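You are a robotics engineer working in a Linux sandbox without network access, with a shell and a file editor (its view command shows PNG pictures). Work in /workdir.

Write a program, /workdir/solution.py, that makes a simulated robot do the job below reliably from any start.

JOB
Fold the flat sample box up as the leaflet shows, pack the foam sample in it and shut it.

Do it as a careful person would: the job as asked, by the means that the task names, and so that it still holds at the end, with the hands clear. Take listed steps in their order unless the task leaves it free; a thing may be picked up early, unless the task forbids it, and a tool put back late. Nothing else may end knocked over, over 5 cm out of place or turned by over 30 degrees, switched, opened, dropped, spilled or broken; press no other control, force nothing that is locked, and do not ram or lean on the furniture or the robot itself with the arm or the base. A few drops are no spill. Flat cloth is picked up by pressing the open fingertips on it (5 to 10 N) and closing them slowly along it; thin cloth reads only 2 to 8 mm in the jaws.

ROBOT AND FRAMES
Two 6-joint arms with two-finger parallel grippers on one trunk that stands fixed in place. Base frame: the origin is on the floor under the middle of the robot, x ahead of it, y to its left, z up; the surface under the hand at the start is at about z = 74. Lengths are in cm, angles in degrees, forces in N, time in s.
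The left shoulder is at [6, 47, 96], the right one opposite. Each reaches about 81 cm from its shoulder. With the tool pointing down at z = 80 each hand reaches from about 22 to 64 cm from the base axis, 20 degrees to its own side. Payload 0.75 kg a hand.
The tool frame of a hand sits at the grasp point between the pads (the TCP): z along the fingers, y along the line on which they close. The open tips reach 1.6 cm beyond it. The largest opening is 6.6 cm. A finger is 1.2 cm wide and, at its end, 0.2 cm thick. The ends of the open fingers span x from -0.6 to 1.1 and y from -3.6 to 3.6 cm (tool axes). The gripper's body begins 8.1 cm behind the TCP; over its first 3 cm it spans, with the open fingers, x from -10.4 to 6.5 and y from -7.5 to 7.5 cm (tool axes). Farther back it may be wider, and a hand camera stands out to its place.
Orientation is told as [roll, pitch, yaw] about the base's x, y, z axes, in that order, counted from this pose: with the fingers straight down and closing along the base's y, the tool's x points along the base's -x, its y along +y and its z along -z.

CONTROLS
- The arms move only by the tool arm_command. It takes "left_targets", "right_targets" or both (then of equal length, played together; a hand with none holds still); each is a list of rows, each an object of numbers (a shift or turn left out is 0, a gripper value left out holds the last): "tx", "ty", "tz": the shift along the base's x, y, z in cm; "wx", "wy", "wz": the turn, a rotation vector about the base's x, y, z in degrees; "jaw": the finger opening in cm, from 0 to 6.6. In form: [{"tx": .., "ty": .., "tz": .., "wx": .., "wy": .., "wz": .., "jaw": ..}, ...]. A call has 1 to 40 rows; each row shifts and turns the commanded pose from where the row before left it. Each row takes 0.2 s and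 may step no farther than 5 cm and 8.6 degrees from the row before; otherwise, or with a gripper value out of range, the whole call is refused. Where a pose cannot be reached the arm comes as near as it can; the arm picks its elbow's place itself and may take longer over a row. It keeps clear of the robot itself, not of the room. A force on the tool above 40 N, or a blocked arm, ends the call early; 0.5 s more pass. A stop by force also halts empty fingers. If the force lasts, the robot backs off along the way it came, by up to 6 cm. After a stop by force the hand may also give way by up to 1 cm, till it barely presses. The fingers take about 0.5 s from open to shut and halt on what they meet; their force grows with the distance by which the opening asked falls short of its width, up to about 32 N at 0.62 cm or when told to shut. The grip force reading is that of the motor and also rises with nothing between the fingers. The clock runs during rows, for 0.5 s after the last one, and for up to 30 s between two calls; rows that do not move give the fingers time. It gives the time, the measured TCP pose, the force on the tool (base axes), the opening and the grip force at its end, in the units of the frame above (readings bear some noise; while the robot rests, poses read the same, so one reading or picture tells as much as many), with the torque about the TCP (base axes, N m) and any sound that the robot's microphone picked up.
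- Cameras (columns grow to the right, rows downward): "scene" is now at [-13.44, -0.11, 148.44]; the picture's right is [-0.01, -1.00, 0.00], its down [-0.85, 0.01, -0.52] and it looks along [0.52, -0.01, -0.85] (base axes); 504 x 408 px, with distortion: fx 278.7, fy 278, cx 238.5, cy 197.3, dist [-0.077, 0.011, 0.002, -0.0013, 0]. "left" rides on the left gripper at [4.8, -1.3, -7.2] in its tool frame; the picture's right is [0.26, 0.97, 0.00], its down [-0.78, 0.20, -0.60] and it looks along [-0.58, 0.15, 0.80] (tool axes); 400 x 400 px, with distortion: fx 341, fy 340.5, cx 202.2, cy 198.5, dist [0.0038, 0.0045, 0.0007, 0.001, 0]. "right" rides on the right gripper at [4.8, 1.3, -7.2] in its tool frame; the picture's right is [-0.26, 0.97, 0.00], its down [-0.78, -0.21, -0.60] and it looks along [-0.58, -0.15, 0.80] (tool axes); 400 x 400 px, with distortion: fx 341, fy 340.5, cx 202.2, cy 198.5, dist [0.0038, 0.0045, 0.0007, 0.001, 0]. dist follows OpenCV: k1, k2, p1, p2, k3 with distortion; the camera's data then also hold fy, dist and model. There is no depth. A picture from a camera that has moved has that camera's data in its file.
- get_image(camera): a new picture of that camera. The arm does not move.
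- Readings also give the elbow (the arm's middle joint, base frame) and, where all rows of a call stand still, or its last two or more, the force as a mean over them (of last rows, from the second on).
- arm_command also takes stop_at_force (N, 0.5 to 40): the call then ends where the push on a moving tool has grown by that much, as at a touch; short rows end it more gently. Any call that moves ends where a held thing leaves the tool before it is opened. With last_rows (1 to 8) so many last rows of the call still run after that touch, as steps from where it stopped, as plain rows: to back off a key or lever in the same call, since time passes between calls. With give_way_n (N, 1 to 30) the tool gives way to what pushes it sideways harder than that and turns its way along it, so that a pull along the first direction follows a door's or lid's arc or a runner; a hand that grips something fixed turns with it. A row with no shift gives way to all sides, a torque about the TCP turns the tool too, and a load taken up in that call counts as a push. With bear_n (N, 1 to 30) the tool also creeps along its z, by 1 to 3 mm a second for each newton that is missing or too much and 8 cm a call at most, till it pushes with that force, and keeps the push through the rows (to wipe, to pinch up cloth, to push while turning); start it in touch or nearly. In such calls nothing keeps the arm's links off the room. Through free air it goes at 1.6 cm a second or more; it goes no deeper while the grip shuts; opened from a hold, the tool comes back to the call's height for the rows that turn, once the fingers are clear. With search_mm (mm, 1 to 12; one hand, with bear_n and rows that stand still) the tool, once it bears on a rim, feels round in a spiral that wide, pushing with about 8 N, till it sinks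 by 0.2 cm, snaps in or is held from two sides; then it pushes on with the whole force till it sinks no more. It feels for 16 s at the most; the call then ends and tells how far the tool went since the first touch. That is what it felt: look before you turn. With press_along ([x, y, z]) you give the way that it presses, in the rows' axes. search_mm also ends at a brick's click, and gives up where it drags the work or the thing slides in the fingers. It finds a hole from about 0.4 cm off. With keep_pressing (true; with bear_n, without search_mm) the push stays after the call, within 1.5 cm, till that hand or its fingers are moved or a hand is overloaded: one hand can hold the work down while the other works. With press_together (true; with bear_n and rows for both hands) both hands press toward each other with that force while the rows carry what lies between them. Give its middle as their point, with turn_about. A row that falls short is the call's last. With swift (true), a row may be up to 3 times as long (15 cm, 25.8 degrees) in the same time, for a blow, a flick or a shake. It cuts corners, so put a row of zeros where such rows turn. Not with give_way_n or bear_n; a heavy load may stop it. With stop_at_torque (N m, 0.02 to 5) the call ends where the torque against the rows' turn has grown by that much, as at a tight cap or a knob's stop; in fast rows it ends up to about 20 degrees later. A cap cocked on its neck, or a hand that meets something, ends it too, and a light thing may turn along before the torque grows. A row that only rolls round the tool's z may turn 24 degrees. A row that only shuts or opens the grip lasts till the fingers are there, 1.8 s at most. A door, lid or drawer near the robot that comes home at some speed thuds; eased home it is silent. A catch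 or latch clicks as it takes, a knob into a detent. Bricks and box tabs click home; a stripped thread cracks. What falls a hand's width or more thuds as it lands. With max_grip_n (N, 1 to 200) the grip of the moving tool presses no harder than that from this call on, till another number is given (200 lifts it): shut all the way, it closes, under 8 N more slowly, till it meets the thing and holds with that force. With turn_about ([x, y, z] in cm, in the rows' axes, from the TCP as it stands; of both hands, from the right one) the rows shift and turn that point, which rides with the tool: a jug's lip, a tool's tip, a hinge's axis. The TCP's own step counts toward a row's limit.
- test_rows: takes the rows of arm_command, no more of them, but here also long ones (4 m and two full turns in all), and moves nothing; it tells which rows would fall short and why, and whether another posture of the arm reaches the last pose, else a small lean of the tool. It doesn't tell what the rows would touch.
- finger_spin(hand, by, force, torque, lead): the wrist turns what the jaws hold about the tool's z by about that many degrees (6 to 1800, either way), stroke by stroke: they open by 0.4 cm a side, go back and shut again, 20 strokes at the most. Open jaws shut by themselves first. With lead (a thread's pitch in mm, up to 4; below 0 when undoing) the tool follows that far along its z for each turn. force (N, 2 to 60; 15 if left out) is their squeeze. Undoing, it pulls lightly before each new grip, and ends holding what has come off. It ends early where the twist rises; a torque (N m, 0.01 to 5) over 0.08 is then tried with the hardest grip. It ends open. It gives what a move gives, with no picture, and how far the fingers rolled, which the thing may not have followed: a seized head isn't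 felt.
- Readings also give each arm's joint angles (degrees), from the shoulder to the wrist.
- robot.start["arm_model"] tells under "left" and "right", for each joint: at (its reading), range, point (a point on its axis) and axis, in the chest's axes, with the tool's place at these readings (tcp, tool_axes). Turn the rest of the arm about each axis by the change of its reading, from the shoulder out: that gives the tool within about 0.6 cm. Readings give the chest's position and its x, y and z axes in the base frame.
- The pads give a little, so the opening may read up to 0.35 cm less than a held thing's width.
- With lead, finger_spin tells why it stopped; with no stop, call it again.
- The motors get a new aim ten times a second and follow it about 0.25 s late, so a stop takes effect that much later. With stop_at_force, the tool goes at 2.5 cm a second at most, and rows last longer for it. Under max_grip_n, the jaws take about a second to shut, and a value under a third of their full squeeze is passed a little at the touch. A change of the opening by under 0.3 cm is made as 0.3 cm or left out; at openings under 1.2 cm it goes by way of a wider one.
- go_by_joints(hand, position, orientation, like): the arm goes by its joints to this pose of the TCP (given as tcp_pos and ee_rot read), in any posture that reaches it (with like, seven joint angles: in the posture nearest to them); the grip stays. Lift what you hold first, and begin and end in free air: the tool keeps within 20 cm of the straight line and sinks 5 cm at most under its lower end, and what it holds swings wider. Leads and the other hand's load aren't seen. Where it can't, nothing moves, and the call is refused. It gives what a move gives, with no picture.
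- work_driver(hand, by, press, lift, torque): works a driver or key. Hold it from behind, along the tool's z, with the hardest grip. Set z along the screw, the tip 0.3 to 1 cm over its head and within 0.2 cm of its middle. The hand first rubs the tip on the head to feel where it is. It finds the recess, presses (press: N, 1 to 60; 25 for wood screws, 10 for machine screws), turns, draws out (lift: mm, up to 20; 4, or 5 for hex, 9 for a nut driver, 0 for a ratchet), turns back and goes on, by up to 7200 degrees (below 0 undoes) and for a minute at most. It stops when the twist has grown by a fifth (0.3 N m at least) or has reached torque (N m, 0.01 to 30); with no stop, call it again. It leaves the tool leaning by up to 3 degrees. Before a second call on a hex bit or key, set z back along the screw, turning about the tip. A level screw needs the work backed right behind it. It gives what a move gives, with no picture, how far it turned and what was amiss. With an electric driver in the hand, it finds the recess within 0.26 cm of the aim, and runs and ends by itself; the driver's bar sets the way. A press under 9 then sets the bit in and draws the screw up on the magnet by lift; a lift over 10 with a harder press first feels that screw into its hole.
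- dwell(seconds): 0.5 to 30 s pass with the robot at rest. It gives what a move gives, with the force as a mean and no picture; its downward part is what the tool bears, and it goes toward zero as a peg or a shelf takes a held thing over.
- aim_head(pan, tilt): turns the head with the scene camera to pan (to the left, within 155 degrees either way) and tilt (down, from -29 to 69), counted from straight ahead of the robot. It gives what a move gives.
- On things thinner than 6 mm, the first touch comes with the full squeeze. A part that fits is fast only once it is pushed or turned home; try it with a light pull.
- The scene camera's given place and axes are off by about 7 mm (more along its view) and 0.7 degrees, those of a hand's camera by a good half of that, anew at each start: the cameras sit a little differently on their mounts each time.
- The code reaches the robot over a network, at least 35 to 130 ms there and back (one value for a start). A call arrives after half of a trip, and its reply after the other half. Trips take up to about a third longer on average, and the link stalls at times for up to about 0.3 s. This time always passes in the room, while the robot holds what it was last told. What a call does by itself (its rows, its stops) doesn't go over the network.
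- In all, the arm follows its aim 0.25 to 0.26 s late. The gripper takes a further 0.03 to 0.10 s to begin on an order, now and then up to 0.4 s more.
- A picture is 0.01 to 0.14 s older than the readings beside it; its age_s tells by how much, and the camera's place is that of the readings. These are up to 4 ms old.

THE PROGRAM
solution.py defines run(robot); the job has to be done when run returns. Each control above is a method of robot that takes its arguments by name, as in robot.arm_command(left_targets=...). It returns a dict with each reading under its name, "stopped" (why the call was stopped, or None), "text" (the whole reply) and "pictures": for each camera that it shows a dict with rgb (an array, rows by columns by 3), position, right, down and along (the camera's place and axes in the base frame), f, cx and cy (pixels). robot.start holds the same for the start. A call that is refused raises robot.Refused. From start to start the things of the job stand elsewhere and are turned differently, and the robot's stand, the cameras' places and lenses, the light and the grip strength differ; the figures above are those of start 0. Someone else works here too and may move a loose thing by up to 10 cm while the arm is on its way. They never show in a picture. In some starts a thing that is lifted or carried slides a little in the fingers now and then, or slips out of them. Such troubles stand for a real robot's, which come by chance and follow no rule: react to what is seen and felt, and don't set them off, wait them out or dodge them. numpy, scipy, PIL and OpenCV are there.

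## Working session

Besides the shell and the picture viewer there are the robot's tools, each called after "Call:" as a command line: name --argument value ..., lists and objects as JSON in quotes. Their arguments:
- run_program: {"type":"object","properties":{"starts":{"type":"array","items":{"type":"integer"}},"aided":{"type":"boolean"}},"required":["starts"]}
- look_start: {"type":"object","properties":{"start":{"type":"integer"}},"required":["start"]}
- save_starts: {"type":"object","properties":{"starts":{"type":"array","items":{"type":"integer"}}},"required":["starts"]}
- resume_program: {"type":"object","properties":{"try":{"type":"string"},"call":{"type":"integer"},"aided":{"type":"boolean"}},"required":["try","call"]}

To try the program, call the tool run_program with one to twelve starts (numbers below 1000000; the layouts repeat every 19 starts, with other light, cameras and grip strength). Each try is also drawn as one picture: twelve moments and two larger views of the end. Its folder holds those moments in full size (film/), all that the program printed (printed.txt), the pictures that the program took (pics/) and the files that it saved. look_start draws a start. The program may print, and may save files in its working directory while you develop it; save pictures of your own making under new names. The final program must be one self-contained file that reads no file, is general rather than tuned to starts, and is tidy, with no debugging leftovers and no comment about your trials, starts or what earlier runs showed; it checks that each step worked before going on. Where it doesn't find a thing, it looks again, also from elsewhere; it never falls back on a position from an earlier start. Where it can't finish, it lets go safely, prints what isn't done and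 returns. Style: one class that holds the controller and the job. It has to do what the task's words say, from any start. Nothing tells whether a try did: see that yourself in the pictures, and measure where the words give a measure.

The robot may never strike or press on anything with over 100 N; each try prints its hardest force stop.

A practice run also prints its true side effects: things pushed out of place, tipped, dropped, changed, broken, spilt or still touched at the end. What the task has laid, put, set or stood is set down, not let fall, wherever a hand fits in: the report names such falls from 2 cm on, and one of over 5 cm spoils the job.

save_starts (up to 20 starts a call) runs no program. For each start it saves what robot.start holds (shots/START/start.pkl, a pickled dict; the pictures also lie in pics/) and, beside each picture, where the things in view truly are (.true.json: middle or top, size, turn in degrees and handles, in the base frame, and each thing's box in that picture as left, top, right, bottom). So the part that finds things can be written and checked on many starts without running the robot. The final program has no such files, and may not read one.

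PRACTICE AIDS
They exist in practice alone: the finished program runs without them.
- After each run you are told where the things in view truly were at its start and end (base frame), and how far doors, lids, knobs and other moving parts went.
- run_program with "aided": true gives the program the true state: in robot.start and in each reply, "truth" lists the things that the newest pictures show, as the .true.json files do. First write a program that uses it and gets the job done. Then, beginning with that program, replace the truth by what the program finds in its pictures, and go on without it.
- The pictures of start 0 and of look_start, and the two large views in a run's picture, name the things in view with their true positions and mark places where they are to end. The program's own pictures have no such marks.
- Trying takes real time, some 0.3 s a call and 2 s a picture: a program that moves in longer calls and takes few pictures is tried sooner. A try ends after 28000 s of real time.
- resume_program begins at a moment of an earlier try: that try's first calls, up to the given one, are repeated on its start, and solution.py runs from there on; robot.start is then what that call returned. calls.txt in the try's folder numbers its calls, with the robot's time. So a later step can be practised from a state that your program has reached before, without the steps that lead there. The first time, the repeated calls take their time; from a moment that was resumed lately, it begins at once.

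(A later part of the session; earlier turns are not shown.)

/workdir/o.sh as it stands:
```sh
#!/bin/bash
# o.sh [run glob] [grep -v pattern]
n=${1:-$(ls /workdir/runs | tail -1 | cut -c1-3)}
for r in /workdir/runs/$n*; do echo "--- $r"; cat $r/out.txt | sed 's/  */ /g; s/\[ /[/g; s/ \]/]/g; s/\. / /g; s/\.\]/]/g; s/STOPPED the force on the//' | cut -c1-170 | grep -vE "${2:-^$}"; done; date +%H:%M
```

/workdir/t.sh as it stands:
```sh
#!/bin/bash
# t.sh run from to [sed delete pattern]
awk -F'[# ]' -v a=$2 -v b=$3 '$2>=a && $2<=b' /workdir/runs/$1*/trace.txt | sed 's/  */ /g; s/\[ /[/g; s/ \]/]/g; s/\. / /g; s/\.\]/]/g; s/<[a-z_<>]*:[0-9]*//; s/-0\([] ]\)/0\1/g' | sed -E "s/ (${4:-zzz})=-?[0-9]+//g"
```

```bash
cd /workdir && cat src/c_eye.py
```

```text
    # ------------------------------------------------------------------ the card's shape

    def cut_edges(self):
        """Samples along the outlines of all panels, with their outward directions."""
        points, normals, owners = [], [], []
        self.sides = np.zeros((len(NAMES), 7, 3))
        for k, name in enumerate(NAMES):
            outline = np.array(PANELS[name][3], float)
            for i, (a, b) in enumerate(zip(outline, np.roll(outline, -1, 0))):
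                length, out = np.linalg.norm(b - a), unit([b[1] - a[1], a[0] - b[0]])
                self.sides[k, i] = *out, -out @ a
                for f in np.linspace(0.3, length - 0.3, int(length / 0.55)) / length:
                    p = a + f * (b - a)
                    if not (p[1] < -19.8 and 3.2 < abs(p[0]) < 7.4):    # the tabs
                        points.append((*p, CARD / 2))
                        normals.append((*out, 0))
                        owners.append(k)
        self.samples, self.normals, self.owners = np.array(points), np.array(normals), np.array(owners)

    @staticmethod
    def panel_poses(box, fold):
        """For each panel, the pose that takes it from the flat card to where it is."""
        poses = {}
        for name, (parent, at, way, _) in PANELS.items():
            if parent is None:
                poses[name] = box
                continue
            crease = np.array([*at, CARD / 2])
            T = pose(turn=fold[name] * np.array([way[1], -way[0], 0]))
            T[:3, 3] = crease - T[:3, :3] @ crease
            poses[name] = poses[parent] @ T
        return poses

    def edge_points(self, box, fold):
        """The samples in the room, their outward directions and their panels' normals."""
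        T = np.array(list(self.panel_poses(box, fold).values()))[self.owners]
        return (np.einsum('nij,nj->ni', T[:, :3, :3], self.samples) + T[:, :3, 3],
                np.einsum('nij,nj->ni', T[:, :3, :3], self.normals), T[:, :3, 2])

    def hits(self, box, fold, eye, points):
        """For the rays from the eye through these points: at how many times that distance each panel is met."""
        back = inverse(np.array(list(self.panel_poses(box, fold).values())))
        origin = back[:, :3, :3] @ eye + back[:, :3, 3]
        ray = (points - eye) @ np.swapaxes(back[:, :3, :3], 1, 2)
        far = (CARD / 2 - origin[:, None, 2]) / np.where(ray[..., 2] == 0, 1e-9, ray[..., 2])
        met = origin[:, None] + far[..., None] * ray
        met[..., 2] = 1
        within = (met @ np.swapaxes(self.sides, 1, 2)).max(-1) <= 0
        return np.where(within & (far > 0), far, np.inf).T

    # ------------------------------------------------------------------ cameras

    def snap(self, camera):
        view = dict(self.robot.get_image(camera=camera)['pictures'][camera], name=camera)
        if camera in HANDS:
            view['q'], view['jaw'] = self.q[camera].copy(), self.reading[f'{camera}_opening']
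        return self.develop(view)

    @staticmethod
    def hand_camera(h, mount):
        """A hand camera's pose in its tool's frame."""
        s = SIGN[h]
        T = pose((4.81, -1.29 * s, -7.17))
        T[:3, :3] = Rotation.from_matrix(np.transpose([(0.2558 * s, 0.9667, 0), (-0.776, 0.2053 * s, -0.5964),
                                                       (-0.5765, 0.1528 * s, 0.8027)])).as_matrix()
        return T @ pose(mount[3:], mount[:3])

    def camera(self, view, mount=None, offset=None):
        """The true pose of the camera that took this view."""
        name = view['name']
        mount = self.mount[name] if mount is None else mount
        if name in HANDS:
            q = view['q'] + (self.offset[name] if offset is None else offset)
            return self.fk(name, q) @ self.hand_camera(name, mount)
        axes = np.transpose([view['right'], view['down'], view['along']])
        return pose(view['position'], turn_of(axes)) @ pose(mount[3:], mount[:3])

    @staticmethod
    def project(view, eye, points):
        """Pixels of these points; those far outside the lens's field come out as nan."""
        p = (np.asarray(points, float) - eye[:3, 3]) @ eye[:3, :3]
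        depth = np.where(p[..., 2] > 0.6 * np.hypot(p[..., 0], p[..., 1]), p[..., 2], np.nan)
        x, y = p[..., 0] / depth, p[..., 1] / depth
        k1, k2, p1, p2, k3 = view['dist']
        r = x * x + y * y
        return np.stack([view['f'] * (x * k + 2 * p1 * x * y + p2 * (r + 2 * x * x)) + view['cx'],
                         view['fy'] * (y * k + p1 * (r + 2 * y * y) + 2 * p2 * x * y) + view['cy']], -1)

    @staticmethod
    def sample(image, pixels):
        """The image's values at these pixels (a grid of them); nan outside it."""
        pixels = np.nan_to_num(pixels, nan=-9).astype(np.float32)
        return cv2.remap(image, pixels[..., 0], pixels[..., 1], cv2.INTER_LINEAR, borderValue=(np.nan,) * 3)

    def palette(self, name, rgb):
        """The colours in which this camera shows the card, the table and grey things, by all its pictures so far."""
        smooth = cv2.blur(rgb, (5, 5))[::2, ::2].reshape(-1, 3)
        counts = np.histogram2d(*np.log(smooth[:, ::2] / smooth[:, 1:2]).T, 121, [(-0.605, 0.605)] * 2)[0]
        counts = self.hues[name] = self.hues.get(name, 0) + cv2.GaussianBlur(counts, (0, 0), 2)
        best = (-np.inf,)
        for saturation in np.arange(0.55, 1.3, 0.1):
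            cells = np.round(100 * saturation * np.log(COLOURS[:, ::2])).astype(int) + 60
            fit = sum(np.log(counts[i - 15:i + 16, j - 15:j + 16] + 3) for i, j in cells)
            if fit.max() > best[0]:
                best = fit.max(), cells + np.unravel_index(fit.argmax(), fit.shape) - 15
        grid, colours = np.indices(counts.shape).reshape(2, -1).T, []
        for cell in best[1]:
            weights = (counts.ravel() + 1) * np.exp(-((grid - cell) ** 2).sum(1) / 32)
            red, blue = (weights @ grid / weights.sum() - 60) / 100
            colours.append(np.exp([red, 0, blue]))
        return np.array(colours)

    def develop(self, view):
        """Adds to a view the images that the searches work on."""
        rgb = cv2.GaussianBlur(view['rgb'].astype(np.float32), (0, 0), 0.6) + 1
        colours = self.palette(view['name'], rgb)
        parts = np.float32(rgb @ inverse(colours))
        card, table, grey = np.clip((parts + (0, 0, 6)) / (rgb[..., 1:2] + 6), 0, 1).transpose(2, 0, 1)
        light = rgb[..., 1] / np.percentile(rgb[..., 1], 70)
        kind = card - table * np.clip((light - 0.27) / 0.1, 0, 1)
        redness = (parts[..., 0] - parts[..., 1]) / np.percentile(rgb[..., 1], 70)
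        view.update(cues=np.float32(np.dstack([kind, redness, light])), grey=np.float32(grey), blue=rgb[..., 2])
        return view

    def plan_view(self, view, image, height=0.0):
        """The image laid on a level plane: rows are x from 0, columns y from -70, two to the cm."""
        return np.nan_to_num(self.sample(image, self.project(view, self.camera(view), PLAN + (0, 0, height))))

    @staticmethod
    def match(plan, areas, yaws):
        """Where a pattern of (weight, outline, border) lies best on a plan view: its score and its pose."""
        size = int(2 * max(np.linalg.norm(outline, axis=1).max() + border for _, outline, border in areas)) + 2
        plan, best = np.pad(np.float32(plan), size), (-np.inf,)
        for yaw in yaws:
            pattern = np.zeros((2 * size + 1,) * 2, np.float32)
            for weight, outline, border in areas:
                corners = [np.int32(16 * (size + 2 * np.array(outline) @ spin(2, yaw)[:2, :2].T))[:, ::-1]]
                cv2.fillPoly(pattern, corners, weight, shift=4)
                if border:
                    cv2.polylines(pattern, corners, True, weight, int(4 * border), shift=4)
            _, score, _, (column, row) = cv2.minMaxLoc(cv2.matchTemplate(plan, pattern, cv2.TM_CCORR))
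            best = max(best, (score / np.abs(pattern).sum(), *PLAN[row, column, :2], yaw))
        return best[0], level(best[1:])

    # ------------------------------------------------------------------ finding things

    def find_table(self, view):
        """The pose of the table's middle and that of the middle of the leaflet's foot."""
        kind, grey = self.plan_view(view, view['cues'][..., 0]), self.plan_view(view, view['grey'])
        eye = self.camera(view)[:3, 3]
        shown = PLAN[..., 0] > eye[0] + (PLATFORM[0] - eye[0]) * (eye[2] - TABLE) / (eye[2] - PLATFORM[1])
        top = (np.abs(kind) > 0.5) & (grey < 0.5)
        bright = self.plan_view(view, view['cues'][..., 2]) > 0.65
        _, table = self.match(shown * np.where(top, 1, -0.5 * bright), [(1, rectangle(*TABLE_TOP), 0)], np.arange(-70, 71, 1.5))
        foot = [(1, rectangle(3, LEAFLET[0] + 6) - (1, 0), 0), (-1, rectangle(2, LEAFLET[0]) + (1, 0), 0)]
        within = (np.abs(carry(inverse(table), PLAN)[..., :2]) < np.subtract(TABLE_TOP, 6) / 2).all(-1)
        score, leaflet = self.match(top - 1.0 * (bright & within & (grey > 0.5)), foot,
                                    turn_of(table)[2] + np.arange(-30, 31))
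        return table, leaflet if score > 0.55 else None

    def find_box(self, view):
        """The pose of the box, with its folds as they were last known, in a scene view; or None."""
        guess = level((35, 10, 0)) if self.box is None else self.box
        eye, outlines = self.camera(view)[:3, 3], []
        for name, T in self.panel_poses(guess, self.fold).items():
            ray = carry(T, np.c_[PANELS[name][3], np.zeros(len(PANELS[name][3]))]) - eye
            outlines.append(carry(inverse(guess), eye + ray * (TABLE - eye[2]) / ray[:, 2:])[:, :2])
        yaws = np.arange(0, 360, 3) if self.box is None else turn_of(guess)[2] + np.arange(-48, 49, 3)
        score, box = self.match(self.plan_view(view, view['cues'][..., 0]),
                                [(-1, o, 2.5) for o in outlines] + [(1, o, 0) for o in outlines], yaws)
        return box if score > 0.33 else None

    def find_foam(self, view):
        """The rough pose of the foam in a scene view, or None."""
        kind = self.plan_view(view, view['cues'][..., 0], 2.5)
        blue = self.plan_view(view, view['blue'], 2.5)
        white = (np.abs(kind) < 0.5) & (blue > 1.35 * np.median(blue[kind < -0.6]))
        white &= self.on_table(PLAN) > 1
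        outline = rectangle(*FOAM[:2])
        plan = 2.0 * white - 1
        if self.leaflet is not None:
            ahead, aside, _ = carry(inverse(self.leaflet), PLAN).transpose(2, 0, 1)
            plan[(ahead > -2) & (np.abs(aside) < LEAFLET[0] / 2 + 2)] = 0
        score, foam = self.match(plan, [(-1, outline, 2), (1, outline, 0)], np.arange(0, 180, 6))
        return self.fit_foam(view, foam) if score > 0.55 else None

    def fit_foam(self, view, foam):
        """The foam's pose near this one: its upper faces are white and nothing beyond its outline is."""
        eye = self.camera(view)
        length, width, height, base, ridge = FOAM
        tops = [np.c_[rectangle(length, width), [base] * 4],
                np.c_[rectangle(length, ridge) + (0, (width - ridge) / 2), [height] * 4]]
        blocks = [np.r_[top, top * (1, 1, 0)] for top in tops]
        tops[0][:, 1] = np.minimum(tops[0][:, 1], width / 2 - 2 * ridge)
        around = self.project(view, eye, carry(foam, blocks[0] * (1.5, 2, 1.5)))
        around = np.clip(around[np.isfinite(around).all(1)], 0, view['rgb'].shape[1::-1])
        if len(around) < 4 or np.ptp(around, axis=0).min() < 10:
            return None
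        corner, step = around.min(0), np.ptp(around, axis=0).max() / 150
        blue = self.sample(view['blue'], corner + step * np.dstack(np.meshgrid(*[np.arange(150)] * 2)))
        white = np.clip((blue / np.nanpercentile(blue, 95) - 0.66) / 0.2, 0, 1)
        covered = np.isnan(blue) | (blue < 0.25 * np.nanpercentile(blue, 95))
        white, dark = np.where(covered, 0.3, [white, 1 - white])

        def mask(T, solids):
            image = np.zeros((150, 150), np.uint8)
            for solid in solids:
                pixels = np.nan_to_num(self.project(view, eye, carry(T, solid)) - corner) / step
                cv2.fillConvexPoly(image, cv2.convexHull(np.int32(16 * pixels)), 255, cv2.LINE_AA, 4)
            return image / 255

        def score(x):
            T = foam @ pose((*x[:2], 0), (0, 0, x[2]))
            return -(dark * mask(T, tops) + white * (1 - mask(T, blocks))).sum() / (1 + mask(T, blocks).sum())

        _, x = max((climb(score, (0, 0, yaw), (0.8, 0.8, 6), 5) for yaw in (0, 180)), key=lambda fit: fit[0])
        found = foam @ pose((*x[:2], 0), (0, 0, x[2]))
        shown = mask(found, tops)
        return found if (white * shown).sum() > 0.55 * shown.sum() > 300 and np.abs(x[:2]).max() < 2.5 else None

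    def on_table(self, points):
        """How far these points lie within the table's edges."""
        return (np.divide(TABLE_TOP, 2) - np.abs(carry(inverse(self.table), points)[..., :2])).min(-1)

    # ------------------------------------------------------------------ following the folds

    def profiles(self, view, eye, box, fold, offsets):
        """Looks across each edge sample that should show in this view, at these offsets from it.

        Gives the samples' numbers, the pixels looked at, and for each of these how much it looks like that edge:
        below zero where the wrong things lie on its two sides, zero where an arm covers it.
        """
        points, outward, normals = self.edge_points(box, fold)
        ray = points - eye[:3, 3]
        distance = np.linalg.norm(ray, axis=1, keepdims=True)
        across = unit(np.cross(ray, np.cross(normals, outward)))
        across *= np.sign((across * outward).sum(1, keepdims=True) + 1e-9)
        gap = across * np.maximum(1.3 * distance / view['f'], 0.2)
        met = self.hits(box, fold, eye[:3, 3], np.r_[points - gap, points + gap]).reshape(2, len(points), -1)
        first, depth = met.argmin(2), met.min(2)
        faces = np.array([T[:3, 2] for T in self.panel_poses(box, fold).values()])[first]
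        upward = -faces[..., 2] * np.sign((faces * ray).sum(-1))
        rim, contrast = np.isinf(depth[1]), upward[0] - upward[1]
        backed = self.table is None or self.on_table(points + ray * (TABLE - points[:, 2:]) / ray[:, 2:]) > 1.5
        shown = np.flatnonzero((first[0] == self.owners) & np.isfinite(depth[0]) & np.where(rim, backed, np.abs(contrast) > 0.35))
        if not len(shown):
            return shown, np.zeros((0, len(offsets), 2)), np.zeros((0, len(offsets)))
        line = points[shown, None] + across[shown, None] * np.array(offsets)[:, None]
        pixels = [self.project(view, eye, line + s * gap[shown, None]) for s in (-1, 1)]
        (kind, red, light), (kind_out, red_out, light_out) = (np.moveaxis(self.sample(view['cues'], p), -1, 0) for p in pixels)
        rim, brighter = rim[shown, None], np.sign(contrast[shown, None])
        kinds = np.minimum(kind, np.where(rim, -kind_out, kind_out))
        step = np.where(rim, (red - red_out) / 1.2, brighter * (light - light_out) / 0.3 - 0.2)
        return shown, np.mean(pixels, 0), np.nan_to_num(np.where(kinds > 0.1, step, np.minimum(kinds, 0)))

    def agreement(self, views, box, fold, slack):
        """For each edge sample in these views, how well it is borne out within the slack: from -1 to 1."""
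        return np.concatenate([np.clip(2 * self.profiles(view, self.camera(view), box, fold, (-slack, 0, slack))[2].max(1),
                                       -1, 1) for view in views])

    def refine(self, views, free, reach, expected):
        """Moves the box and its free folds so that their edges meet those found within reach in the views."""
        offsets, matches = np.linspace(-reach, reach, 21), []
        for view in views:
            eye = self.camera(view)
            shown, pixels, likeness = self.profiles(view, eye, self.box, self.fold, offsets)
            peak = likeness.max(1, keepdims=True)
            near = np.abs(offsets - offsets[likeness.argmax(1), None]) < 0.5
            weights = near * np.maximum(likeness - 0.7 * peak, 0) + 1e-9
            found = (peak[:, 0] > 0.35) & (weights[:, [0, -1]].max(1) < 0.2 * peak[:, 0]) & np.isfinite(pixels).all((1, 2))
            targets = (weights[..., None] * pixels).sum(1) / weights.sum(1, keepdims=True)
            span = pixels[:, -1] - pixels[:, 0]
            scale = 2 * reach * span / (span * span).sum(1, keepdims=True)
            matches.append((view, eye, shown[found], targets[found], scale[found]))
        count = 3 + len(free)
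        start = np.r_[place_of(self.box), [self.fold[name] for name in free], np.zeros(6 * len(views))]
        centre = np.r_[start[:3], expected, start[count:]]
        spread = np.r_[2, 2, 8, [12] * len(free), *[([0.4] * 3 + [0.15] * 3) if v['name'] in HANDS else [0.01] * 6 for v in views]]

        def errors(x):
            points = self.edge_points(level(x[:3]), {**self.fold, **dict(zip(free, x[3:]))})[0]
            out = [(x - centre) / spread]
            for (view, eye, shown, targets, scale), slip in zip(matches, x[count:].reshape(-1, 6)):
                e = ((self.project(view, eye @ pose(slip[3:], slip[:3]), points[shown]) - targets) * scale).sum(1)
                out.append(np.nan_to_num(4 * e / (1 + (4 * e / reach) ** 2) ** 0.35))
            return np.concatenate(out)

        fit = least_squares(errors, start, x_scale=spread, max_nfev=5, diff_step=None)
        self.box = level(fit.x[:3])
        self.fold.update(zip(free, fit.x[3:]))

    def track(self, views, free):
        """Fits the box's pose and the free folds (name: range) to these views; tells whether they bear it out."""
        expected = [self.fold[name] for name in free]
        found = self.find_box(views[0]) if views[0]['name'] == 'scene' else None
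        if found is not None and (self.agreement(views[:1], found, self.fold, 0.7).sum()
                                  > self.agreement(views[:1], self.box, self.fold, 0.7).sum() + 15):
            self.box = found
        self.refine(views[:1], {}, 1.3, [])
        for (name, (low, high)), usual in zip(free.items(), expected):
            self.fold[name] = max([usual, *np.arange(low, high + 1, 4)], key=lambda a: self.agreement(
                views, self.box, {**self.fold, name: a}, 0.15).sum() - 4 * np.tanh(abs(a - usual) / 20))
        for reach in (1.3, 0.7):
            self.refine(views, free, reach, expected)
        marks = self.agreement(views[:1], self.box, self.fold, 0.4)
        return (marks > 0.5).sum(), (marks < -0.5).sum()

    # ------------------------------------------------------------------ the flat card as a target

    def outline_edges(self, view, eye, points, outward, reach):
        """Where the card meets the table within reach (pixels) of these points, along the outline's normals."""
        at = self.project(view, eye, points)
        along = unit(self.project(view, eye, points + 0.01 * np.cross([0, 0, 1], outward)) - at)
        normal = along[:, ::-1] * [-1, 1]
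        steps = np.arange(-reach - 3, reach + 3.01, 0.5)
        red = self.sample(view['cues'][..., 1], at[:, None] + steps[:, None] * normal[:, None])
        drop = np.where((red[:, :-12] > 0.3) & (red[:, 12:] < -0.25), red[:, 4:-8] - red[:, 8:-4], -1)
        first = np.nan_to_num(drop, nan=-1).argmax(1)
        ramp = np.take_along_axis(red, first[:, None] + np.arange(13), 1)
        with np.errstate(all='ignore'):
            share = np.clip((ramp - ramp[:, -1:]) / (ramp[:, :1] - ramp[:, -1:]), 0, 1)
        edge = steps[first] + (share.sum(1) - 0.5) / 2
        found = (drop[np.arange(len(first)), first] > 0.2) & np.isfinite(edge)
        return points[found], (at + edge[:, None] * normal)[found], normal[found]

    def flat_outline(self):
        """The samples on the outline of the flat card as a whole, on its upper face."""
        flat = dict.fromkeys(NAMES, 0.0)
        beyond = self.hits(np.eye(4), flat, np.array([0, 0, 99.0]), self.samples + 0.4 * self.normals)
        free = np.isinf(beyond).all(1)
        return self.samples[free] + [0, 0, CARD / 2], self.normals[free]

    def sight_flat(self, view, reaches):
        """The camera's pose in the flat card's frame and a matrix that weighs errors in it, or None."""
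        guess = inverse(self.box) @ self.camera(view)
        outline = self.flat_outline()
        x, prior = np.zeros(6), np.diag(1 / np.array([3.5, 3.5, 3.5, 1, 1, 1]) ** 2)
        for reach in reaches:
            points, pixels, normals = self.outline_edges(view, guess @ pose(x[3:], x[:3]), *outline, reach)
            if len(points) < 20:
                return None

            def errors(x):
                return ((self.project(view, guess @ pose(x[3:], x[:3]), points) - pixels) * normals).sum(1)

            for i in range(3):
                e = errors(x)
                J = np.transpose([(errors(x + 0.001 * d) - e) / 0.001 for d in np.eye(6)])
                weight = 0.25 / (e ** 2 + max(reach / 4 / (1 + i), 0.4) ** 2)
                known = J.T @ (J * weight[:, None])
                x -= np.linalg.solve(known + prior, J.T @ (weight * e) + prior @ x)
        if np.mean(np.abs(e) < 1) < 0.8:
            return None
        spread = inverse(known + 1e-4 * np.eye(6)) + np.diag([0.12] * 3 + [0.06] * 3) ** 2
        return guess @ pose(x[3:], x[:3]), np.linalg.cholesky(inverse(spread)).T

    # ------------------------------------------------------------------ calibration

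    @staticmethod
    def finger_outline():
        """Points on the outline of the open fingers as their camera sees them, in tool axes."""
        points = [(x, 3.3, 1.6) for x in np.linspace(-0.04, 0.63, 5)]
        points += [(-0.184 - 0.35 * d, 3.3 + 0.091 * d, 1.6 - d) for d in np.linspace(0.3, 3, 7)]
        points += [(0.776 + 0.222 * d, 3.497 + 0.373 * d, 1.6 - d) for d in np.linspace(0.3, 1.7, 5)]
        return np.r_[points, np.multiply(points, [1, -1, 1])]

    def finger_distances(self, h):
        """For each pixel, its distance from the outline of what stayed dark in all of this hand's views."""
        light = cv2.GaussianBlur(self.backdrop[h], (0, 0), 0.8)
        dark = cv2.morphologyEx((light < 0.45 * np.median(light[:200])).astype(np.uint8), cv2.MORPH_OPEN, np.ones((3, 3)))
        _, labels, stats, _ = cv2.connectedComponentsWithStats(dark)
        dark = (stats[:, 4] > 4000)[labels] & (labels > 0)
        return np.where(dark, 0.5 - distance_transform_edt(dark), distance_transform_edt(~dark) - 0.5)

    def add_sighting(self, view, place):
        """Uses a view of the flat card, lying at its place of this number, for the calibration."""
        name = view['name']
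        if name in HANDS and view['jaw'] > OPEN - 0.05:
            self.backdrop[name] = np.maximum(self.backdrop.get(name, 0), view['rgb'].max(2))
        sighting = self.sight_flat(view, (40, 25, 15, 8, 4, 3, 3) if name in HANDS else (8, 4, 3, 2))
        if sighting is not None:
            self.sightings.append((view, place, *sighting))
        return sighting is not None

    def calibrate(self):
        """Fits the cameras' mounts, the joints' offsets and the card's places to all sightings."""
        places = sorted({s[1] for s in self.sightings})
        views = {s[0]['name']: s[0] for s in self.sightings}
        fingers = {h: self.finger_distances(h) for h in self.backdrop if h in views}
        outline = self.finger_outline()
        joints, hand, head = [1.2, 1.2, 1.2, 3, 3, 3], [0.25] * 3 + [0.33] * 3, [0.6] * 3 + [0.6, 0.6, 1]

        def unpack(x):
            cards = {p: pose((*c[:2], TABLE), (0, 0, c[2])) for p, c in zip(places, x[30:].reshape(-1, 3))}
            return dict(zip(HANDS + ('scene',), x[12:30].reshape(3, 6))), dict(zip(HANDS, x[:12].reshape(2, 6))), cards

        def errors(x):
            mounts, offsets, cards = unpack(x)
            out = [x[:30] / np.r_[joints, joints, hand, hand, head]]
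            for view, place, seen, weight in self.sightings:
                D = inverse(cards[place] @ seen) @ self.camera(view, mounts[view['name']], offsets.get(view['name']))
                e = weight @ np.r_[np.degrees(cv2.Rodrigues(D[:3, :3])[0][:, 0]), D[:3, 3]]
                out.append(e / (1 + e @ e / 25) ** 0.25)
            for h, distances in fingers.items():
                pixels = self.project(views[h], self.hand_camera(h, mounts[h]), outline)
                e = map_coordinates(distances, np.nan_to_num(pixels).T[::-1], order=1, mode='nearest')
                out.append(0.3 * e / (1 + e * e) ** 0.25)
            return np.concatenate(out)

        cards = {place: self.camera(view) @ inverse(seen) for view, place, seen, _ in self.sightings[::-1]}
        x = np.concatenate([*self.offset.values(), *self.mount.values(),
                            *[(*cards[p][:2, 3], turn_of(cards[p])[2]) for p in places]])
        fit = least_squares(errors, x, max_nfev=12, ftol=1e-3)
        self.mount, offsets, cards = unpack(fit.x)
        for h in HANDS:
            self.goal[h] = self.goal[h] + offsets[h] - self.offset[h]
        self.offset, self.box = offsets, cards[places[-1]]
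        return fit

    def lookouts(self, h):
        """Joint angles from which this hand has a good view of the flat card's outline."""
        rng, found = np.random.default_rng(0), []
        outline = carry(self.box, self.flat_outline()[0])
        outline = outline[outline[:, 0] > PLATFORM[0] + 3]
        view = dict(f=1, fy=1, cx=0, cy=0, dist=np.zeros(5))
        for _ in range(1500):
            at = carry(self.box, rng.uniform((-14, -28, 8), (14, 22, 20)))
            lean = rng.uniform(-25, 25, 2) - (15 * SIGN[h], 0)
            q = self.ik(h, pose(at, (*lean, 0)) @ pose(turn=(0, 0, rng.uniform(-180, 180))) @ pose(turn=(0, 180, 0)))
            if self.leeway(h, q) < 10:
                continue
            u, v = self.project(view, self.fk(h, q) @ self.hand_camera(h, self.mount[h]), outline).T
            seen = outline[(np.maximum(np.abs(u), np.abs(v)) < 0.55) & ((v < -0.3) | (np.abs(u) < 0.2)), :2]
            if len(seen) > 50 and np.linalg.eigvalsh(np.cov(seen.T))[0] > 8 and self.room(h, q, transit=True) > 4:
                found.append(q)
        return np.array(found)

    def survey(self, h, place, count):
        """Looks at the flat card with this hand from poses that differ as much as may be."""
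        choices = self.lookouts(h)
        if not len(choices):
            return
        weights = np.array([1.5, 1.5, 1, 1, 1, 0.35])
        taken = [s[0]['q'] for s in self.sightings if s[0]['name'] == h]
        picks = []
        for _ in range(count):
            if taken + picks:
                apart = np.linalg.norm((choices[:, None] - np.array(taken + picks)) * weights, axis=-1).min(1)
            else:
                apart = self.fk(h, choices)[:, 2, 3]
            picks.append(choices[apart.argmax()])
        while picks:
            q = picks.pop(int(np.argmin(np.linalg.norm(np.array(picks) - self.goal[h], axis=1))))
            self.travel(h, q, OPEN)
            if self.add_sighting(self.snap(h), place):
                self.calibrate()
```

```bash
cd /workdir; ls runs | tail -30; cat dev/y3.py; ./o.sh 072
```

```text
060_start23
060_start24
060_start25
060_start26
060_start27
060_start28
060_start29
060_start30
063_start11
063_start13
063_start18
063_start4
064_start13
064_start18
064_start4
064_start9
065_start11
065_start13
065_start18
065_start4
066_start13
066_start18
066_start4
066_start9
067_start4
068_start4
069_start4
070_start4
071_start4
072_start4
def tuck(s):
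    way = s.tucking_way()
    s.go('right', way[:1])
    for w in way[1:10]: s.go('right', [w], 0.7)
    s.pressing['right'] = 0
    for step in way[10:]:
        s.go('right', [step], 0.7, max_grip_n=7)
    for g in (12,18,25,200):
        s.go('right', [(way[-1][0], 0)], max_grip_n=g); s.dwell(1.5); s.brief(f'grip {g}','right')
        if s.clicks: break
    if not s.clicks:
      for z in (1.5,0.8):
        s.go('right', s.pinching_way('front', PINCH, [2.4,z], 1.8),max_grip_n=200); s.go('right', s.pinching_way('front', PINCH, [z], 0)); s.dwell(1.5); s.brief(f'z {z}','right')
        if s.clicks: break
    s.go('right', s.pinching_way('front', PINCH, [2.4], 3),max_grip_n=200);s.dwell(1); s.brief('open')
    raise Halt
Dev.tuck_inner_wall=tuck
--- /workdir/runs/072_start4
== fold_front call 217 t=483 cpu=1
 #218 look 398/4 [36 0.5 2.3] err[-0.6 -0 -0.8] front=2(-0) inner=-1(0) nfe=97(78)
 foam [34.9 -40.8 180] true [36 -40.8 1]
 arranged front 0s
 #220 look 252/31 [36 0.5 2.4] err[-0.6 -0 -0.8] nfe=97(78)
 #224 look 304/10 [35.6 0.6 2.4] err[-0.6 -0.1 -0.7] nfe=97(78)
 #234 look 306/12 [35.3 0.8 3.2] err[-0.7 -0.1 -0.7] front=43(43) inner=1(1) nfe=97(87)
 #246 look 240/20 [35.5 0.8 4.3] err[-0.6 -0.1 -0.4] top=90(73) inner=90(108)
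 #251 heard click, click
 LET GO <run_path>.Stuck: a move ended early: out of reach
== fold_front2 call 258 t=563 cpu=4
 #259 look 414/3 [35.3 0.6 4.5] front=89(90) inner=88(88)
 foam [34.9 -40.8 180] true [36 -40.8 1]
== prepare_lid call 259 t=563 cpu=4
 #260 look 417/2 [35.3 0.5 4.9] back=5(0) lid=-5(-0) flap=-2(0) fw=-1(1) nw=-0(0)
 foam [34.9 -40.8 180] true [36 -40.8 1]
 arranged lid 0s
 #262 look 347/5 [35.4 0.5 5] err[-0.7 -0.2 -0.6]
 #280 look 321/11 [35.5 0.6 5.3] err[-0.6 -0.2 -0.3] top=90(82) inner=88(99) back=3(-3) lid=27(33) flap=3(0) fw=1(1) nw=-3(0)
 #289 look 362/8 [35.4 0.5 5.5] err[-0.6 -0.2 -0.4] top=90(81) inner=88(99) back=-0(-0) lid=18(18) flap=-4(-11) fw=82(84) nw=-3(0)
 #297 look 369/11 [35.4 0.5 5.6] err[-0.7 -0.2 -0.4] top=90(82) inner=88(99) back=1(-0) lid=12(13) flap=-8(-12) fw=86(88) nw=-4(0)
 LET GO <run_path>.Stuck: the left hand has no room
== prepare_lid2 call 301 t=676 cpu=10
 #302 look 481/0 [35.3 0.6 5.3] top=90(81) inner=88(98) back=1(-0) lid=12(13) flap=-8(-12) fw=86(88) nw=-4(0)
 foam [34.9 -40.8 180] true [36 -40.8 1]
 arranged lid 0s
 #304 look 411/2 [35.3 0.5 5.5] err[-0.7 -0.2 -0.5] top=90(81) inner=88(98)
 LET GO <run_path>.Stuck: the left hand has no room
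== prepare_lid3 call 309 t=698 cpu=12
end 309 698.0 cpu=12
#309 final front=90 top=82 inner=97 lid=11 flap=-12 fs=89 ffe=90 fbe=79 fw=88 ns=89 nfe=90 nbe=89
02:02
```

View /workdir/start0/pics/000_scene.png

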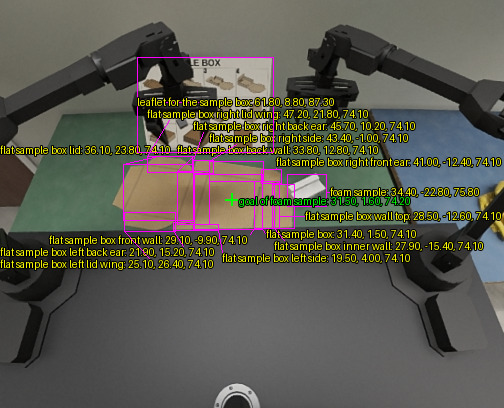

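```bash
cd /workdir && ./t.sh 072 259 300 'fs|ns|ffe|fbe|nfe|nbe'; cat runs/051*/out.txt | head -60
```

```text
#261 travel:443 r:[0.1 -8.9 7.4] miss[-0.1 0.1 0.6] j3.95 [36 0.7 5.6] front=90 top=91 inner=88
#263 pinch:1115 r:[-0.1 -8.8 2.3] miss[0.1 0 0] j3.95 [36 0.7 5.6] front=90 top=91 inner=88
#264 pinch:1117 r:[0.1 -8.7 2.2] miss[-0.1 -0.2 0.1] j0.53 [36.2 0.9 5.4] front=90 top=92 inner=89
#265 travel:443 l:[-0.7 35.1 7.6] miss[0.7 -0.3 0] j6.57 [36.2 1 5.6] front=90 top=92 inner=89
#266 raise_back:1614 l:[0.2 34.8 3.6] miss[-0.2 -0.1 -0.4] j6.57 [36.2 1 5.6] front=90 top=92 inner=89
#267 settle:359 l:[0.3 34.8 3.6] miss[-0.3 0 -0.4] j6.57 [36.3 1 5.7] front=90 top=92 inner=89
#268 settle:359 l:[0.3 34.7 3.7] miss[-0.3 0 -0.4] j6.57 [36.3 1 5.8] front=90 top=92 inner=89
#269 settle:359 l:[0.2 34.8 3.7] miss[-0.2 -0.1 -0.4] j6.57 [36.3 1 5.8] front=90 top=92 inner=89
#270 raise_back:1616 r:[0.2 -9.2 2.3] miss[-0.2 -0.3 0] j0.53 [36.2 0.5 6] tilt 15 front=90 top=92 inner=89 back=-8 lid=-6
#271 raise_back:1617 l:[0.3 30.2 3.5] miss[-0.3 0 -0.3] j6.57 [36.4 0.3 5.9] tilt 15 front=90 top=92 inner=89 back=-7 lid=-6
#272 raise_back:1618 r:[-0.1 -8.9 2.2] miss[0.1 0.2 0.1] j0.53 [36.1 0.6 4.8] front=90 top=92 inner=89 back=4 lid=4
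#273 raise_back:1619 l:[0.5 32 4.6] miss[-0.5 0 -0.7] j2.96 [36.2 0.6 5] front=90 top=92 inner=89 back=6 lid=5 flap=1
#274 raise_back:1620 l:[0.4 32.1 4.4] miss[-0.4 0 -0.6] j0.08 [36.1 0.7 5] front=90 top=92 inner=89 back=4 lid=6 flap=30
#275 raise_back:1621 l:[0.4 7.2 23.5] miss[-0.4 -0.2 0.3] j0.08 [36.1 1.1 5.3] tilt 12 front=90 top=94 inner=86 back=12 lid=88 flap=-14
#277 raise_back:1623 l:[-0.1 10.5 21.5] miss[0.2 -0.1 -0.7] j0.08 [36 0.9 6.4] tilt 4 front=90 top=84 inner=97 back=14 lid=83 flap=-6
#279 raise_back:1627 l:[-0.2 20.2 26.6] miss[0.1 0.3 -0.5] j3.99 [36 0.9 5.6] front=90 top=82 inner=99 back=-3 lid=33
#281 travel:443 l:[12.4 33.4 11.5] miss[0.4 -0.1 0.1] j3.5 [36 0.8 5.6] front=90 top=82 inner=99 back=-2 lid=33
#282 roll:1159 l:[12.8 25.9 7.2] miss[0 -0.2 0] j3.5 [36.1 0.8 5.7] front=90 top=82 inner=99 back=-2 lid=33
#283 settle:359 l:[12.5 25.8 7.2] miss[0.3 0 0] j3.5 [36.1 0.8 5.7] front=90 top=82 inner=99 back=-2 lid=33
#284 settle:359 l:[12.6 25.7 7.2] miss[0.1 0 0] j3.5 [36.1 0.8 5.7] front=90 top=82 inner=99 back=-2 lid=33
#285 roll:1161 l:[12.7 25.7 7.1] miss[0.1 0 0.1] j0.08 [36.1 0.8 5.8] front=90 top=82 inner=99 back=-2 lid=32
#286 roll:1162 l:[6.3 26 7.8] miss[-0.4 -0.6 0] j0.49 [35.9 0.9 6.2] tilt 1 front=90 top=82 inner=99 back=3 lid=18 flap=-21 fw=145
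#288 roll:1165 l:[9 31.2 15.3] miss[0.2 0.4 -0.7] j2.7 [36 0.7 5.9] front=90 top=82 inner=99 lid=18 flap=-11 fw=84
#290 travel:443 l:[10.1 34.3 10.2] miss[-0.3 -0.2 -0.1] j3.5 [36 0.7 6] front=90 top=81 inner=99 lid=18 flap=-11 fw=84
#291 roll:1159 l:[9.7 26.1 7.7] miss[0.1 -0.2 -0.1] j3.5 [36 0.7 6] front=90 top=81 inner=99 lid=18 flap=-11 fw=84
#292 settle:359 l:[9.7 25.9 7.6] miss[0.1 0 -0.1] j3.5 [36 0.7 6] front=90 top=81 inner=99 lid=18 flap=-11 fw=84
#293 roll:1161 l:[9.9 25.9 7.6] miss[-0.1 0 -0.1] j0.08 [35.9 0.7 6] front=90 top=81 inner=99 lid=18 flap=-11 fw=81
#294 roll:1162 l:[6.4 27.1 4.9] miss[-0.6 -0.3 -0.2] j0.57 [36 0.7 6.2] tilt 1 front=90 top=82 inner=99 back=4 lid=5 flap=-21 fw=147
#296 roll:1165 l:[9.1 33.8 10.8] miss[0.1 0.3 -0.6] j2.7 [36 0.7 6] front=90 top=82 inner=99 lid=13 flap=-12 fw=88
#298 let_go:1711 l:[9.7 39.5 14.8] miss[-0.3 -0.1 -0.6] j2.7 [36 0.7 6] front=90 top=82 inner=99 lid=13 flap=-12 fw=88
#299 travel:443 l:[-0.6 39.7 28.8] miss[-0.2 0 -0.4] j2.7 [36 0.7 6] front=90 top=82 inner=99 lid=13 flap=-12 fw=88
#300 let_go:1711 r:[0 -8.6 9.8] miss[-0.1 -0.2 -0.2] j6.57 [36 0.7 6] front=90 top=82 inner=98 lid=13 flap=-12 fw=88
pinch #311 r:[-0.04 -8.9   2.35] miss[ 0.02 -0.05 -0.15] j0.53/33.0 box [35.2  5.2 -0.2] front=90 top=93 inner=88 fs=90 ffe=90 fbe=85 fw=1 ns=90 nfe=90 nbe=93
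wait #316 l:[-0.7  34.41  3.76] miss[ 0.73  0.39 -0.5 ] j6.57/0.1 box [35.2  5.2 -0.2] front=90 top=93 inner=88 fs=90 ffe=90 fbe=85 fw=1 ns=90 nfe=90 nbe=93
tip 8 #318 r:[-0.05 -9.14  2.35] miss[-0.05 -0.15 -0.13] j0.53/32.9 box [35.2  5.3 -0. ] z 75.3 tilt 8 front=90 top=92 inner=88 back=-4 lid=-2 fs=90 ffe=90 fbe=85 fw=1 ns=90 nfe=90 nbe=93
[35.8, 5.3, 75.3] [35.3, 38.8, 77.6]
tip 16 #320 r:[-0.05 -9.22  2.26] miss[ 0.03  0.05 -0.06] j0.53/33.2 box [35.2  4.8 -0.5] z 76.6 tilt 16 front=90 top=92 inner=88 back=-9 lid=-6 fs=90 ffe=90 fbe=85 fw=1 ns=90 nfe=90 nbe=93
[35.8, 4.9, 76.6] [35.6, 38.1, 80.1]
tip 24 #322 r:[-0.03 -9.08  2.24] miss[ 0.   -0.07 -0.11] j0.53/33.4 box [35.1  4.5  0.2] z 77.6 tilt 23 front=90 top=92 inner=89 back=-16 lid=-12 fs=90 ffe=90 fbe=85 fw=1 ns=90 nfe=90 nbe=93
[35.7, 4.5, 77.6] [35.1, 37.3, 80.2]
down #326 l:[-0.89 29.99  4.05] miss[ 0.57  0.26 -0.8 ] j6.57/0.2 r:[ 0.01 -8.9   2.33] miss[-0.04 -0.02 -0.13] j0.53/32.9 box [35.3  5.2 -0.6] z 74.2 tilt 1 front=90 top=92 inner=89 back=3 lid=5 fs=90 ffe=90 fbe=85 fw=1 ns=90 nfe=90 nbe=93
in #328 l:[-0.52 31.82  4.67] miss[ 0.19  0.32 -0.79] j2.96/0.4 box [35.3  5.2 -0.6] z 74.2 tilt 1 front=90 top=92 inner=89 back=5 lid=6 flap=2 fs=90 ffe=90 fbe=85 fw=1 ns=90 nfe=90 nbe=93
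grip #329 l:[-0.48 31.74  4.55] miss[ 0.39  0.32 -0.67] j0.08/32.8 box [35.2  5.3 -0.3] front=90 top=92 inner=89 back=4 lid=7 flap=27 fs=90 ffe=90 fbe=85 fw=1 ns=90 nfe=90 nbe=93
(30, 10, 10) #330 l:[-0.49 27.06 15.53] miss[ 0.17  0.3  -0.71] j0.08/33.0 r:[ 0.01 -8.98  2.32] miss[-0.06 -0.01 -0.12] j0.53/32.3 box [35.3  5.3 -0.7] z 74.5 tilt 3 front=90 top=92 inner=88 back=21 lid=18 flap=7 fs=90 ffe=90 fbe=85 fw=1 ns=90 nfe=90 nbe=93
(60, 10, 5) #331 l:[-0.56 17.41 22.2 ] miss[ 0.19  0.24 -0.1 ] j0.08/32.9 r:[-0.03 -8.92  2.33] miss[-0.07 -0.05 -0.13] j0.53/32.5 box [35.4  5.3 -0.8] z 74.3 tilt 1 front=90 top=90 inner=90 back=51 lid=20 flap=2 fs=90 ffe=90 fbe=88 fw=1 ns=90 nfe=90 nbe=93
(80, 8, 2) #332 l:[-0.46 10.12 24.27] miss[ 0.2   0.14 -0.48] j0.08/33.0 r:[-0.01 -8.96  2.35] miss[-0.12 -0.06 -0.15] j0.53/33.1 box [35.4  5.3 -0.6] z 74.4 tilt 2 front=90 top=91 inner=90 back=72 lid=16 fs=90 ffe=90 fbe=89 fw=1 ns=90 nfe=90 nbe=93
(92, 3, 0) #333 l:[-0.46  6.86 24.43] miss[ 0.21  0.08 -0.62] j0.08/33.1 r:[ 0.02 -8.98  2.34] miss[-0.13 -0.06 -0.14] j0.53/33.0 box [35.4  5.3 -0.8] z 74.5 tilt 3 front=90 top=91 inner=89 back=80 lid=15 flap=-2 fs=90 ffe=90 fbe=89 fw=1 ns=90 nfe=90 nbe=93
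back #336 l:[-0.61 21.33 20.86] miss[ 0.34  0.07 -0.68] j0.08/33.5 box [35.3  5.4 -0.5] z 74.5 tilt 3 front=90 top=91 inner=90 back=49 lid=8 flap=4 fs=90 ffe=90 fbe=87 fw=1 ns=90 nfe=90 nbe=93
== raised call 336 t=633 cpu=1
free #338 l:[-0.29 24.3  26.84] miss[ 0.07  0.1  -0.87] j3.99/0.0 box [35.3  5.4 -0.3] front=90 top=89 inner=91 back=22 lid=5 flap=5 fs=90 ffe=90 fbe=85 fw=1 ns=90 nfe=90 nbe=93
far wing 5.7557104271021755
start #344 l:[12.96 25.88  9.2 ] miss[-0.28 -0.11 -1.11] j0.08/33.2 box [35.3  5.4 -0.5] front=90 top=89 inner=91 back=25 lid=2 flap=5 fs=90 ffe=90 fbe=85 ns=90 nfe=90 nbe=93
  #345 l:[ 9.36 24.31 12.49] miss[-0.44 -0.01 -1.27] j0.08/33.3 box [35.5  5.4 -0.8] z 74.2 tilt 1 front=90 top=89 inner=91 back=29 lid=-4 flap=5 fs=90 ffe=90 fbe=85 fw=89 ns=90 nfe=90 nbe=93
  #346 l:[ 6.2  25.35 10.28] miss[-0.31 -0.29 -0.62] j0.15/33.5 box [35.5  5.4 -0.8] front=90 top=89 inner=91 back=27 lid=-3 flap=-28 fs=90 ffe=90 fbe=85 fw=144 ns=90 nfe=90 nbe=93
free #350 l:[ 9.45 31.52 15.71] miss[-0.03  0.57 -0.61] j3.0/0.0 box [35.4  5.3 -0.5] front=90 top=89 inner=92 back=25 flap=-12 fs=90 ffe=90 fbe=85 fw=82 ns=90 nfe=90 nbe=93
near wing 0.46418400877859156
start #356 l:[-13.02  25.83   8.67] miss[ 0.27  0.01 -0.67] j0.08/32.8 box [35.4  5.3 -0.5] front=90 top=89 inner=92 back=29 lid=-4 flap=-12 fs=90 ffe=90 fbe=85 fw=82 ns=90 nfe=90 nbe=93 nw=2
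  #357 l:[-9.25 24.23 12.06] miss[ 0.16  0.12 -0.89] j0.08/32.6 box [35.4  5.4 -0.2] front=90 top=89 inner=91 back=26 flap=-12 fs=90 ffe=90 fbe=85 fw=82 ns=89 nfe=90 nbe=93 nw=90
  #358 l:[-6.11 25.03 10.4 ] miss[-0.32 -0.03 -0.81] j0.11/32.8 box [35.5  5.4 -0.8] front=90 top=89 inner=92 back=27 lid=-3 flap=-29 fs=90 ffe=90 fbe=85 fw=82 ns=89 nfe=90 nbe=93 nw=144
free #362 l:[-9.57 32.24 16.32] miss[-0.84 -0.19 -1.5 ] j3.0/0.1 box [35.6  5.4 -1.6] front=90 top=89 inner=92 back=25 lid=-5 flap=-13 fs=90 ffe=90 fbe=85 fw=82 ns=89 nfe=90 nbe=93 nw=82
== wings call 362 t=686 cpu=2
end 362 686.1
```

```bash
cd /workdir && for r in 065_start4 065_start18 065_start11 065_start13 066_start4 066_start9 066_start13 066_start18 064_start4 064_start9; do echo "-- $r"; grep -h "roll:" runs/$r/trace.txt | sed 's/  */ /g; s/\[ /[/g; s/ \]/]/g; s/\. / /g; s/\.\]/]/g; s/<[a-z_<>]*:[0-9]*//' | awk 'NR%4==3 || NR%4==0' | cut -c1-150; done 2>/dev/null | head -80
```

```text
-- 065_start4
#135 roll:1162 r:[-8.2 -6.2 3.4] miss[-0.2 0.6 0.1] j0.08 [42 1.8 6.2] fs=84 ffe=-2 fbe=-2 ns=88 nfe=154 nbe=-12
#137 roll:1165 r:[-6.7 -8.3 8.5] miss[0.3 -0.5 -0.3] j2.7 [42.1 1.9 6.3] fs=84 ffe=-2 fbe=-2 ns=87 nfe=87 nbe=-12
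#153 roll:1162 l:[-8.3 5.2 3.5] miss[-0.2 0.2 -0] j0.08 [42.1 2.3 6.5] tilt 1 back=-1 fs=84 ffe=-2 fbe=-2 ns=87 nfe=84 nbe=158
#155 roll:1165 l:[-6.6 8.4 8.3] miss[0.2 0.2 -0.1] j2.7 [42 2.4 6.3] fs=84 ffe=-2 fbe=-2 ns=87 nfe=83 nbe=89
#160 roll:1162 l:[8.3 5.3 3.4] miss[0.1 0.1 0.1] j0.08 [41.9 2.5 6.8] fs=87 ffe=-2 fbe=155 ns=87 nfe=83 nbe=89
#162 roll:1165 l:[6.8 8.6 8.3] miss[-0.4 -0.1 -0.1] j2.7 [42 2.4 6.5] fs=84 ffe=-2 fbe=88 ns=87 nfe=83 nbe=89
#210 roll:1161 r:[9.4 -12.3 3.5] miss[0.3 -0.1 -0.1] j0.08 [36.5 0.5 2.3] fs=87 fbe=76 ns=92 nfe=78 nbe=89
#211 roll:1162 r:[8.2 -5.6 3.6] miss[0.2 0 -0.1] j0.11 [36.5 0.6 2.8] fs=85 ffe=156 fbe=76 ns=92 nfe=78 nbe=89
-- 065_start18
#266 settle:358 l:[9.8 12 3.4] miss[-0 0.1 0] j3.5 [34.2 4 12.9] fs=84 ffe=-8 fbe=-8 ns=86 nfe=-7 nbe=-7
#267 roll:1161 l:[10 12 3.4] miss[-0.2 0.1 -0] j0.08 [34.2 4 12.9] fs=88 ffe=-8 fbe=-2 ns=86 nfe=-7 nbe=-7
#296 roll:1159 r:[10 -12.5 3.4] miss[0.1 0.1 -0.1] j3.5 [37.2 0.1 1.7] fs=91 ffe=-8 fbe=78 ns=86 nfe=-7 nbe=-7
#297 settle:358 r:[10.1 -12.4 3.3] miss[0 0 0.1] j3.5 [37.2 0.1 1.7] fs=91 ffe=-8 fbe=78 ns=86 nfe=-7 nbe=-7
#301 roll:1165 r:[6.5 -8.5 8.4] miss[-0.1 -0.4 -0.2] j2.7 [37.4 0 1.9] fs=85 ffe=87 fbe=78 ns=86 nfe=-7 nbe=-7
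#304 roll:1159 r:[-10.1 -12.3 3.2] miss[0.1 -0.1 0.1] j3.5 [37.4 -0 1.9] fs=85 ffe=87 fbe=78 ns=86 nfe=-7 nbe=-7
#307 roll:1161 r:[-9.9 -12.4 3.5] miss[-0.1 0 -0.1] j0.08 [37.4 -0 2] fs=85 ffe=87 fbe=78 ns=88 nfe=-5 nbe=-7
#308 roll:1162 r:[-8.1 -5.9 3.4] miss[-0.3 0.3 0] j0.08 [37.4 -0 2] fs=85 ffe=87 fbe=78 ns=89 nfe=156 nbe=-7
#325 roll:1161 l:[-10 12.1 3.4] miss[-0.1 -0 -0] j0.08 [37.1 0.1 1.2] fs=85 ffe=87 fbe=77 ns=88 nfe=86 nbe=-5
#326 roll:1162 l:[-8.3 5.4 3.4] miss[-0.2 -0.1 0] j0.08 [37.1 0.1 1.2] fs=85 ffe=87 fbe=77 ns=88 nfe=86 nbe=156
-- 065_start11
-- 065_start13
-- 066_start4
-- 066_start9
-- 066_start13
-- 066_start18
-- 064_start4
-- 064_start9
```

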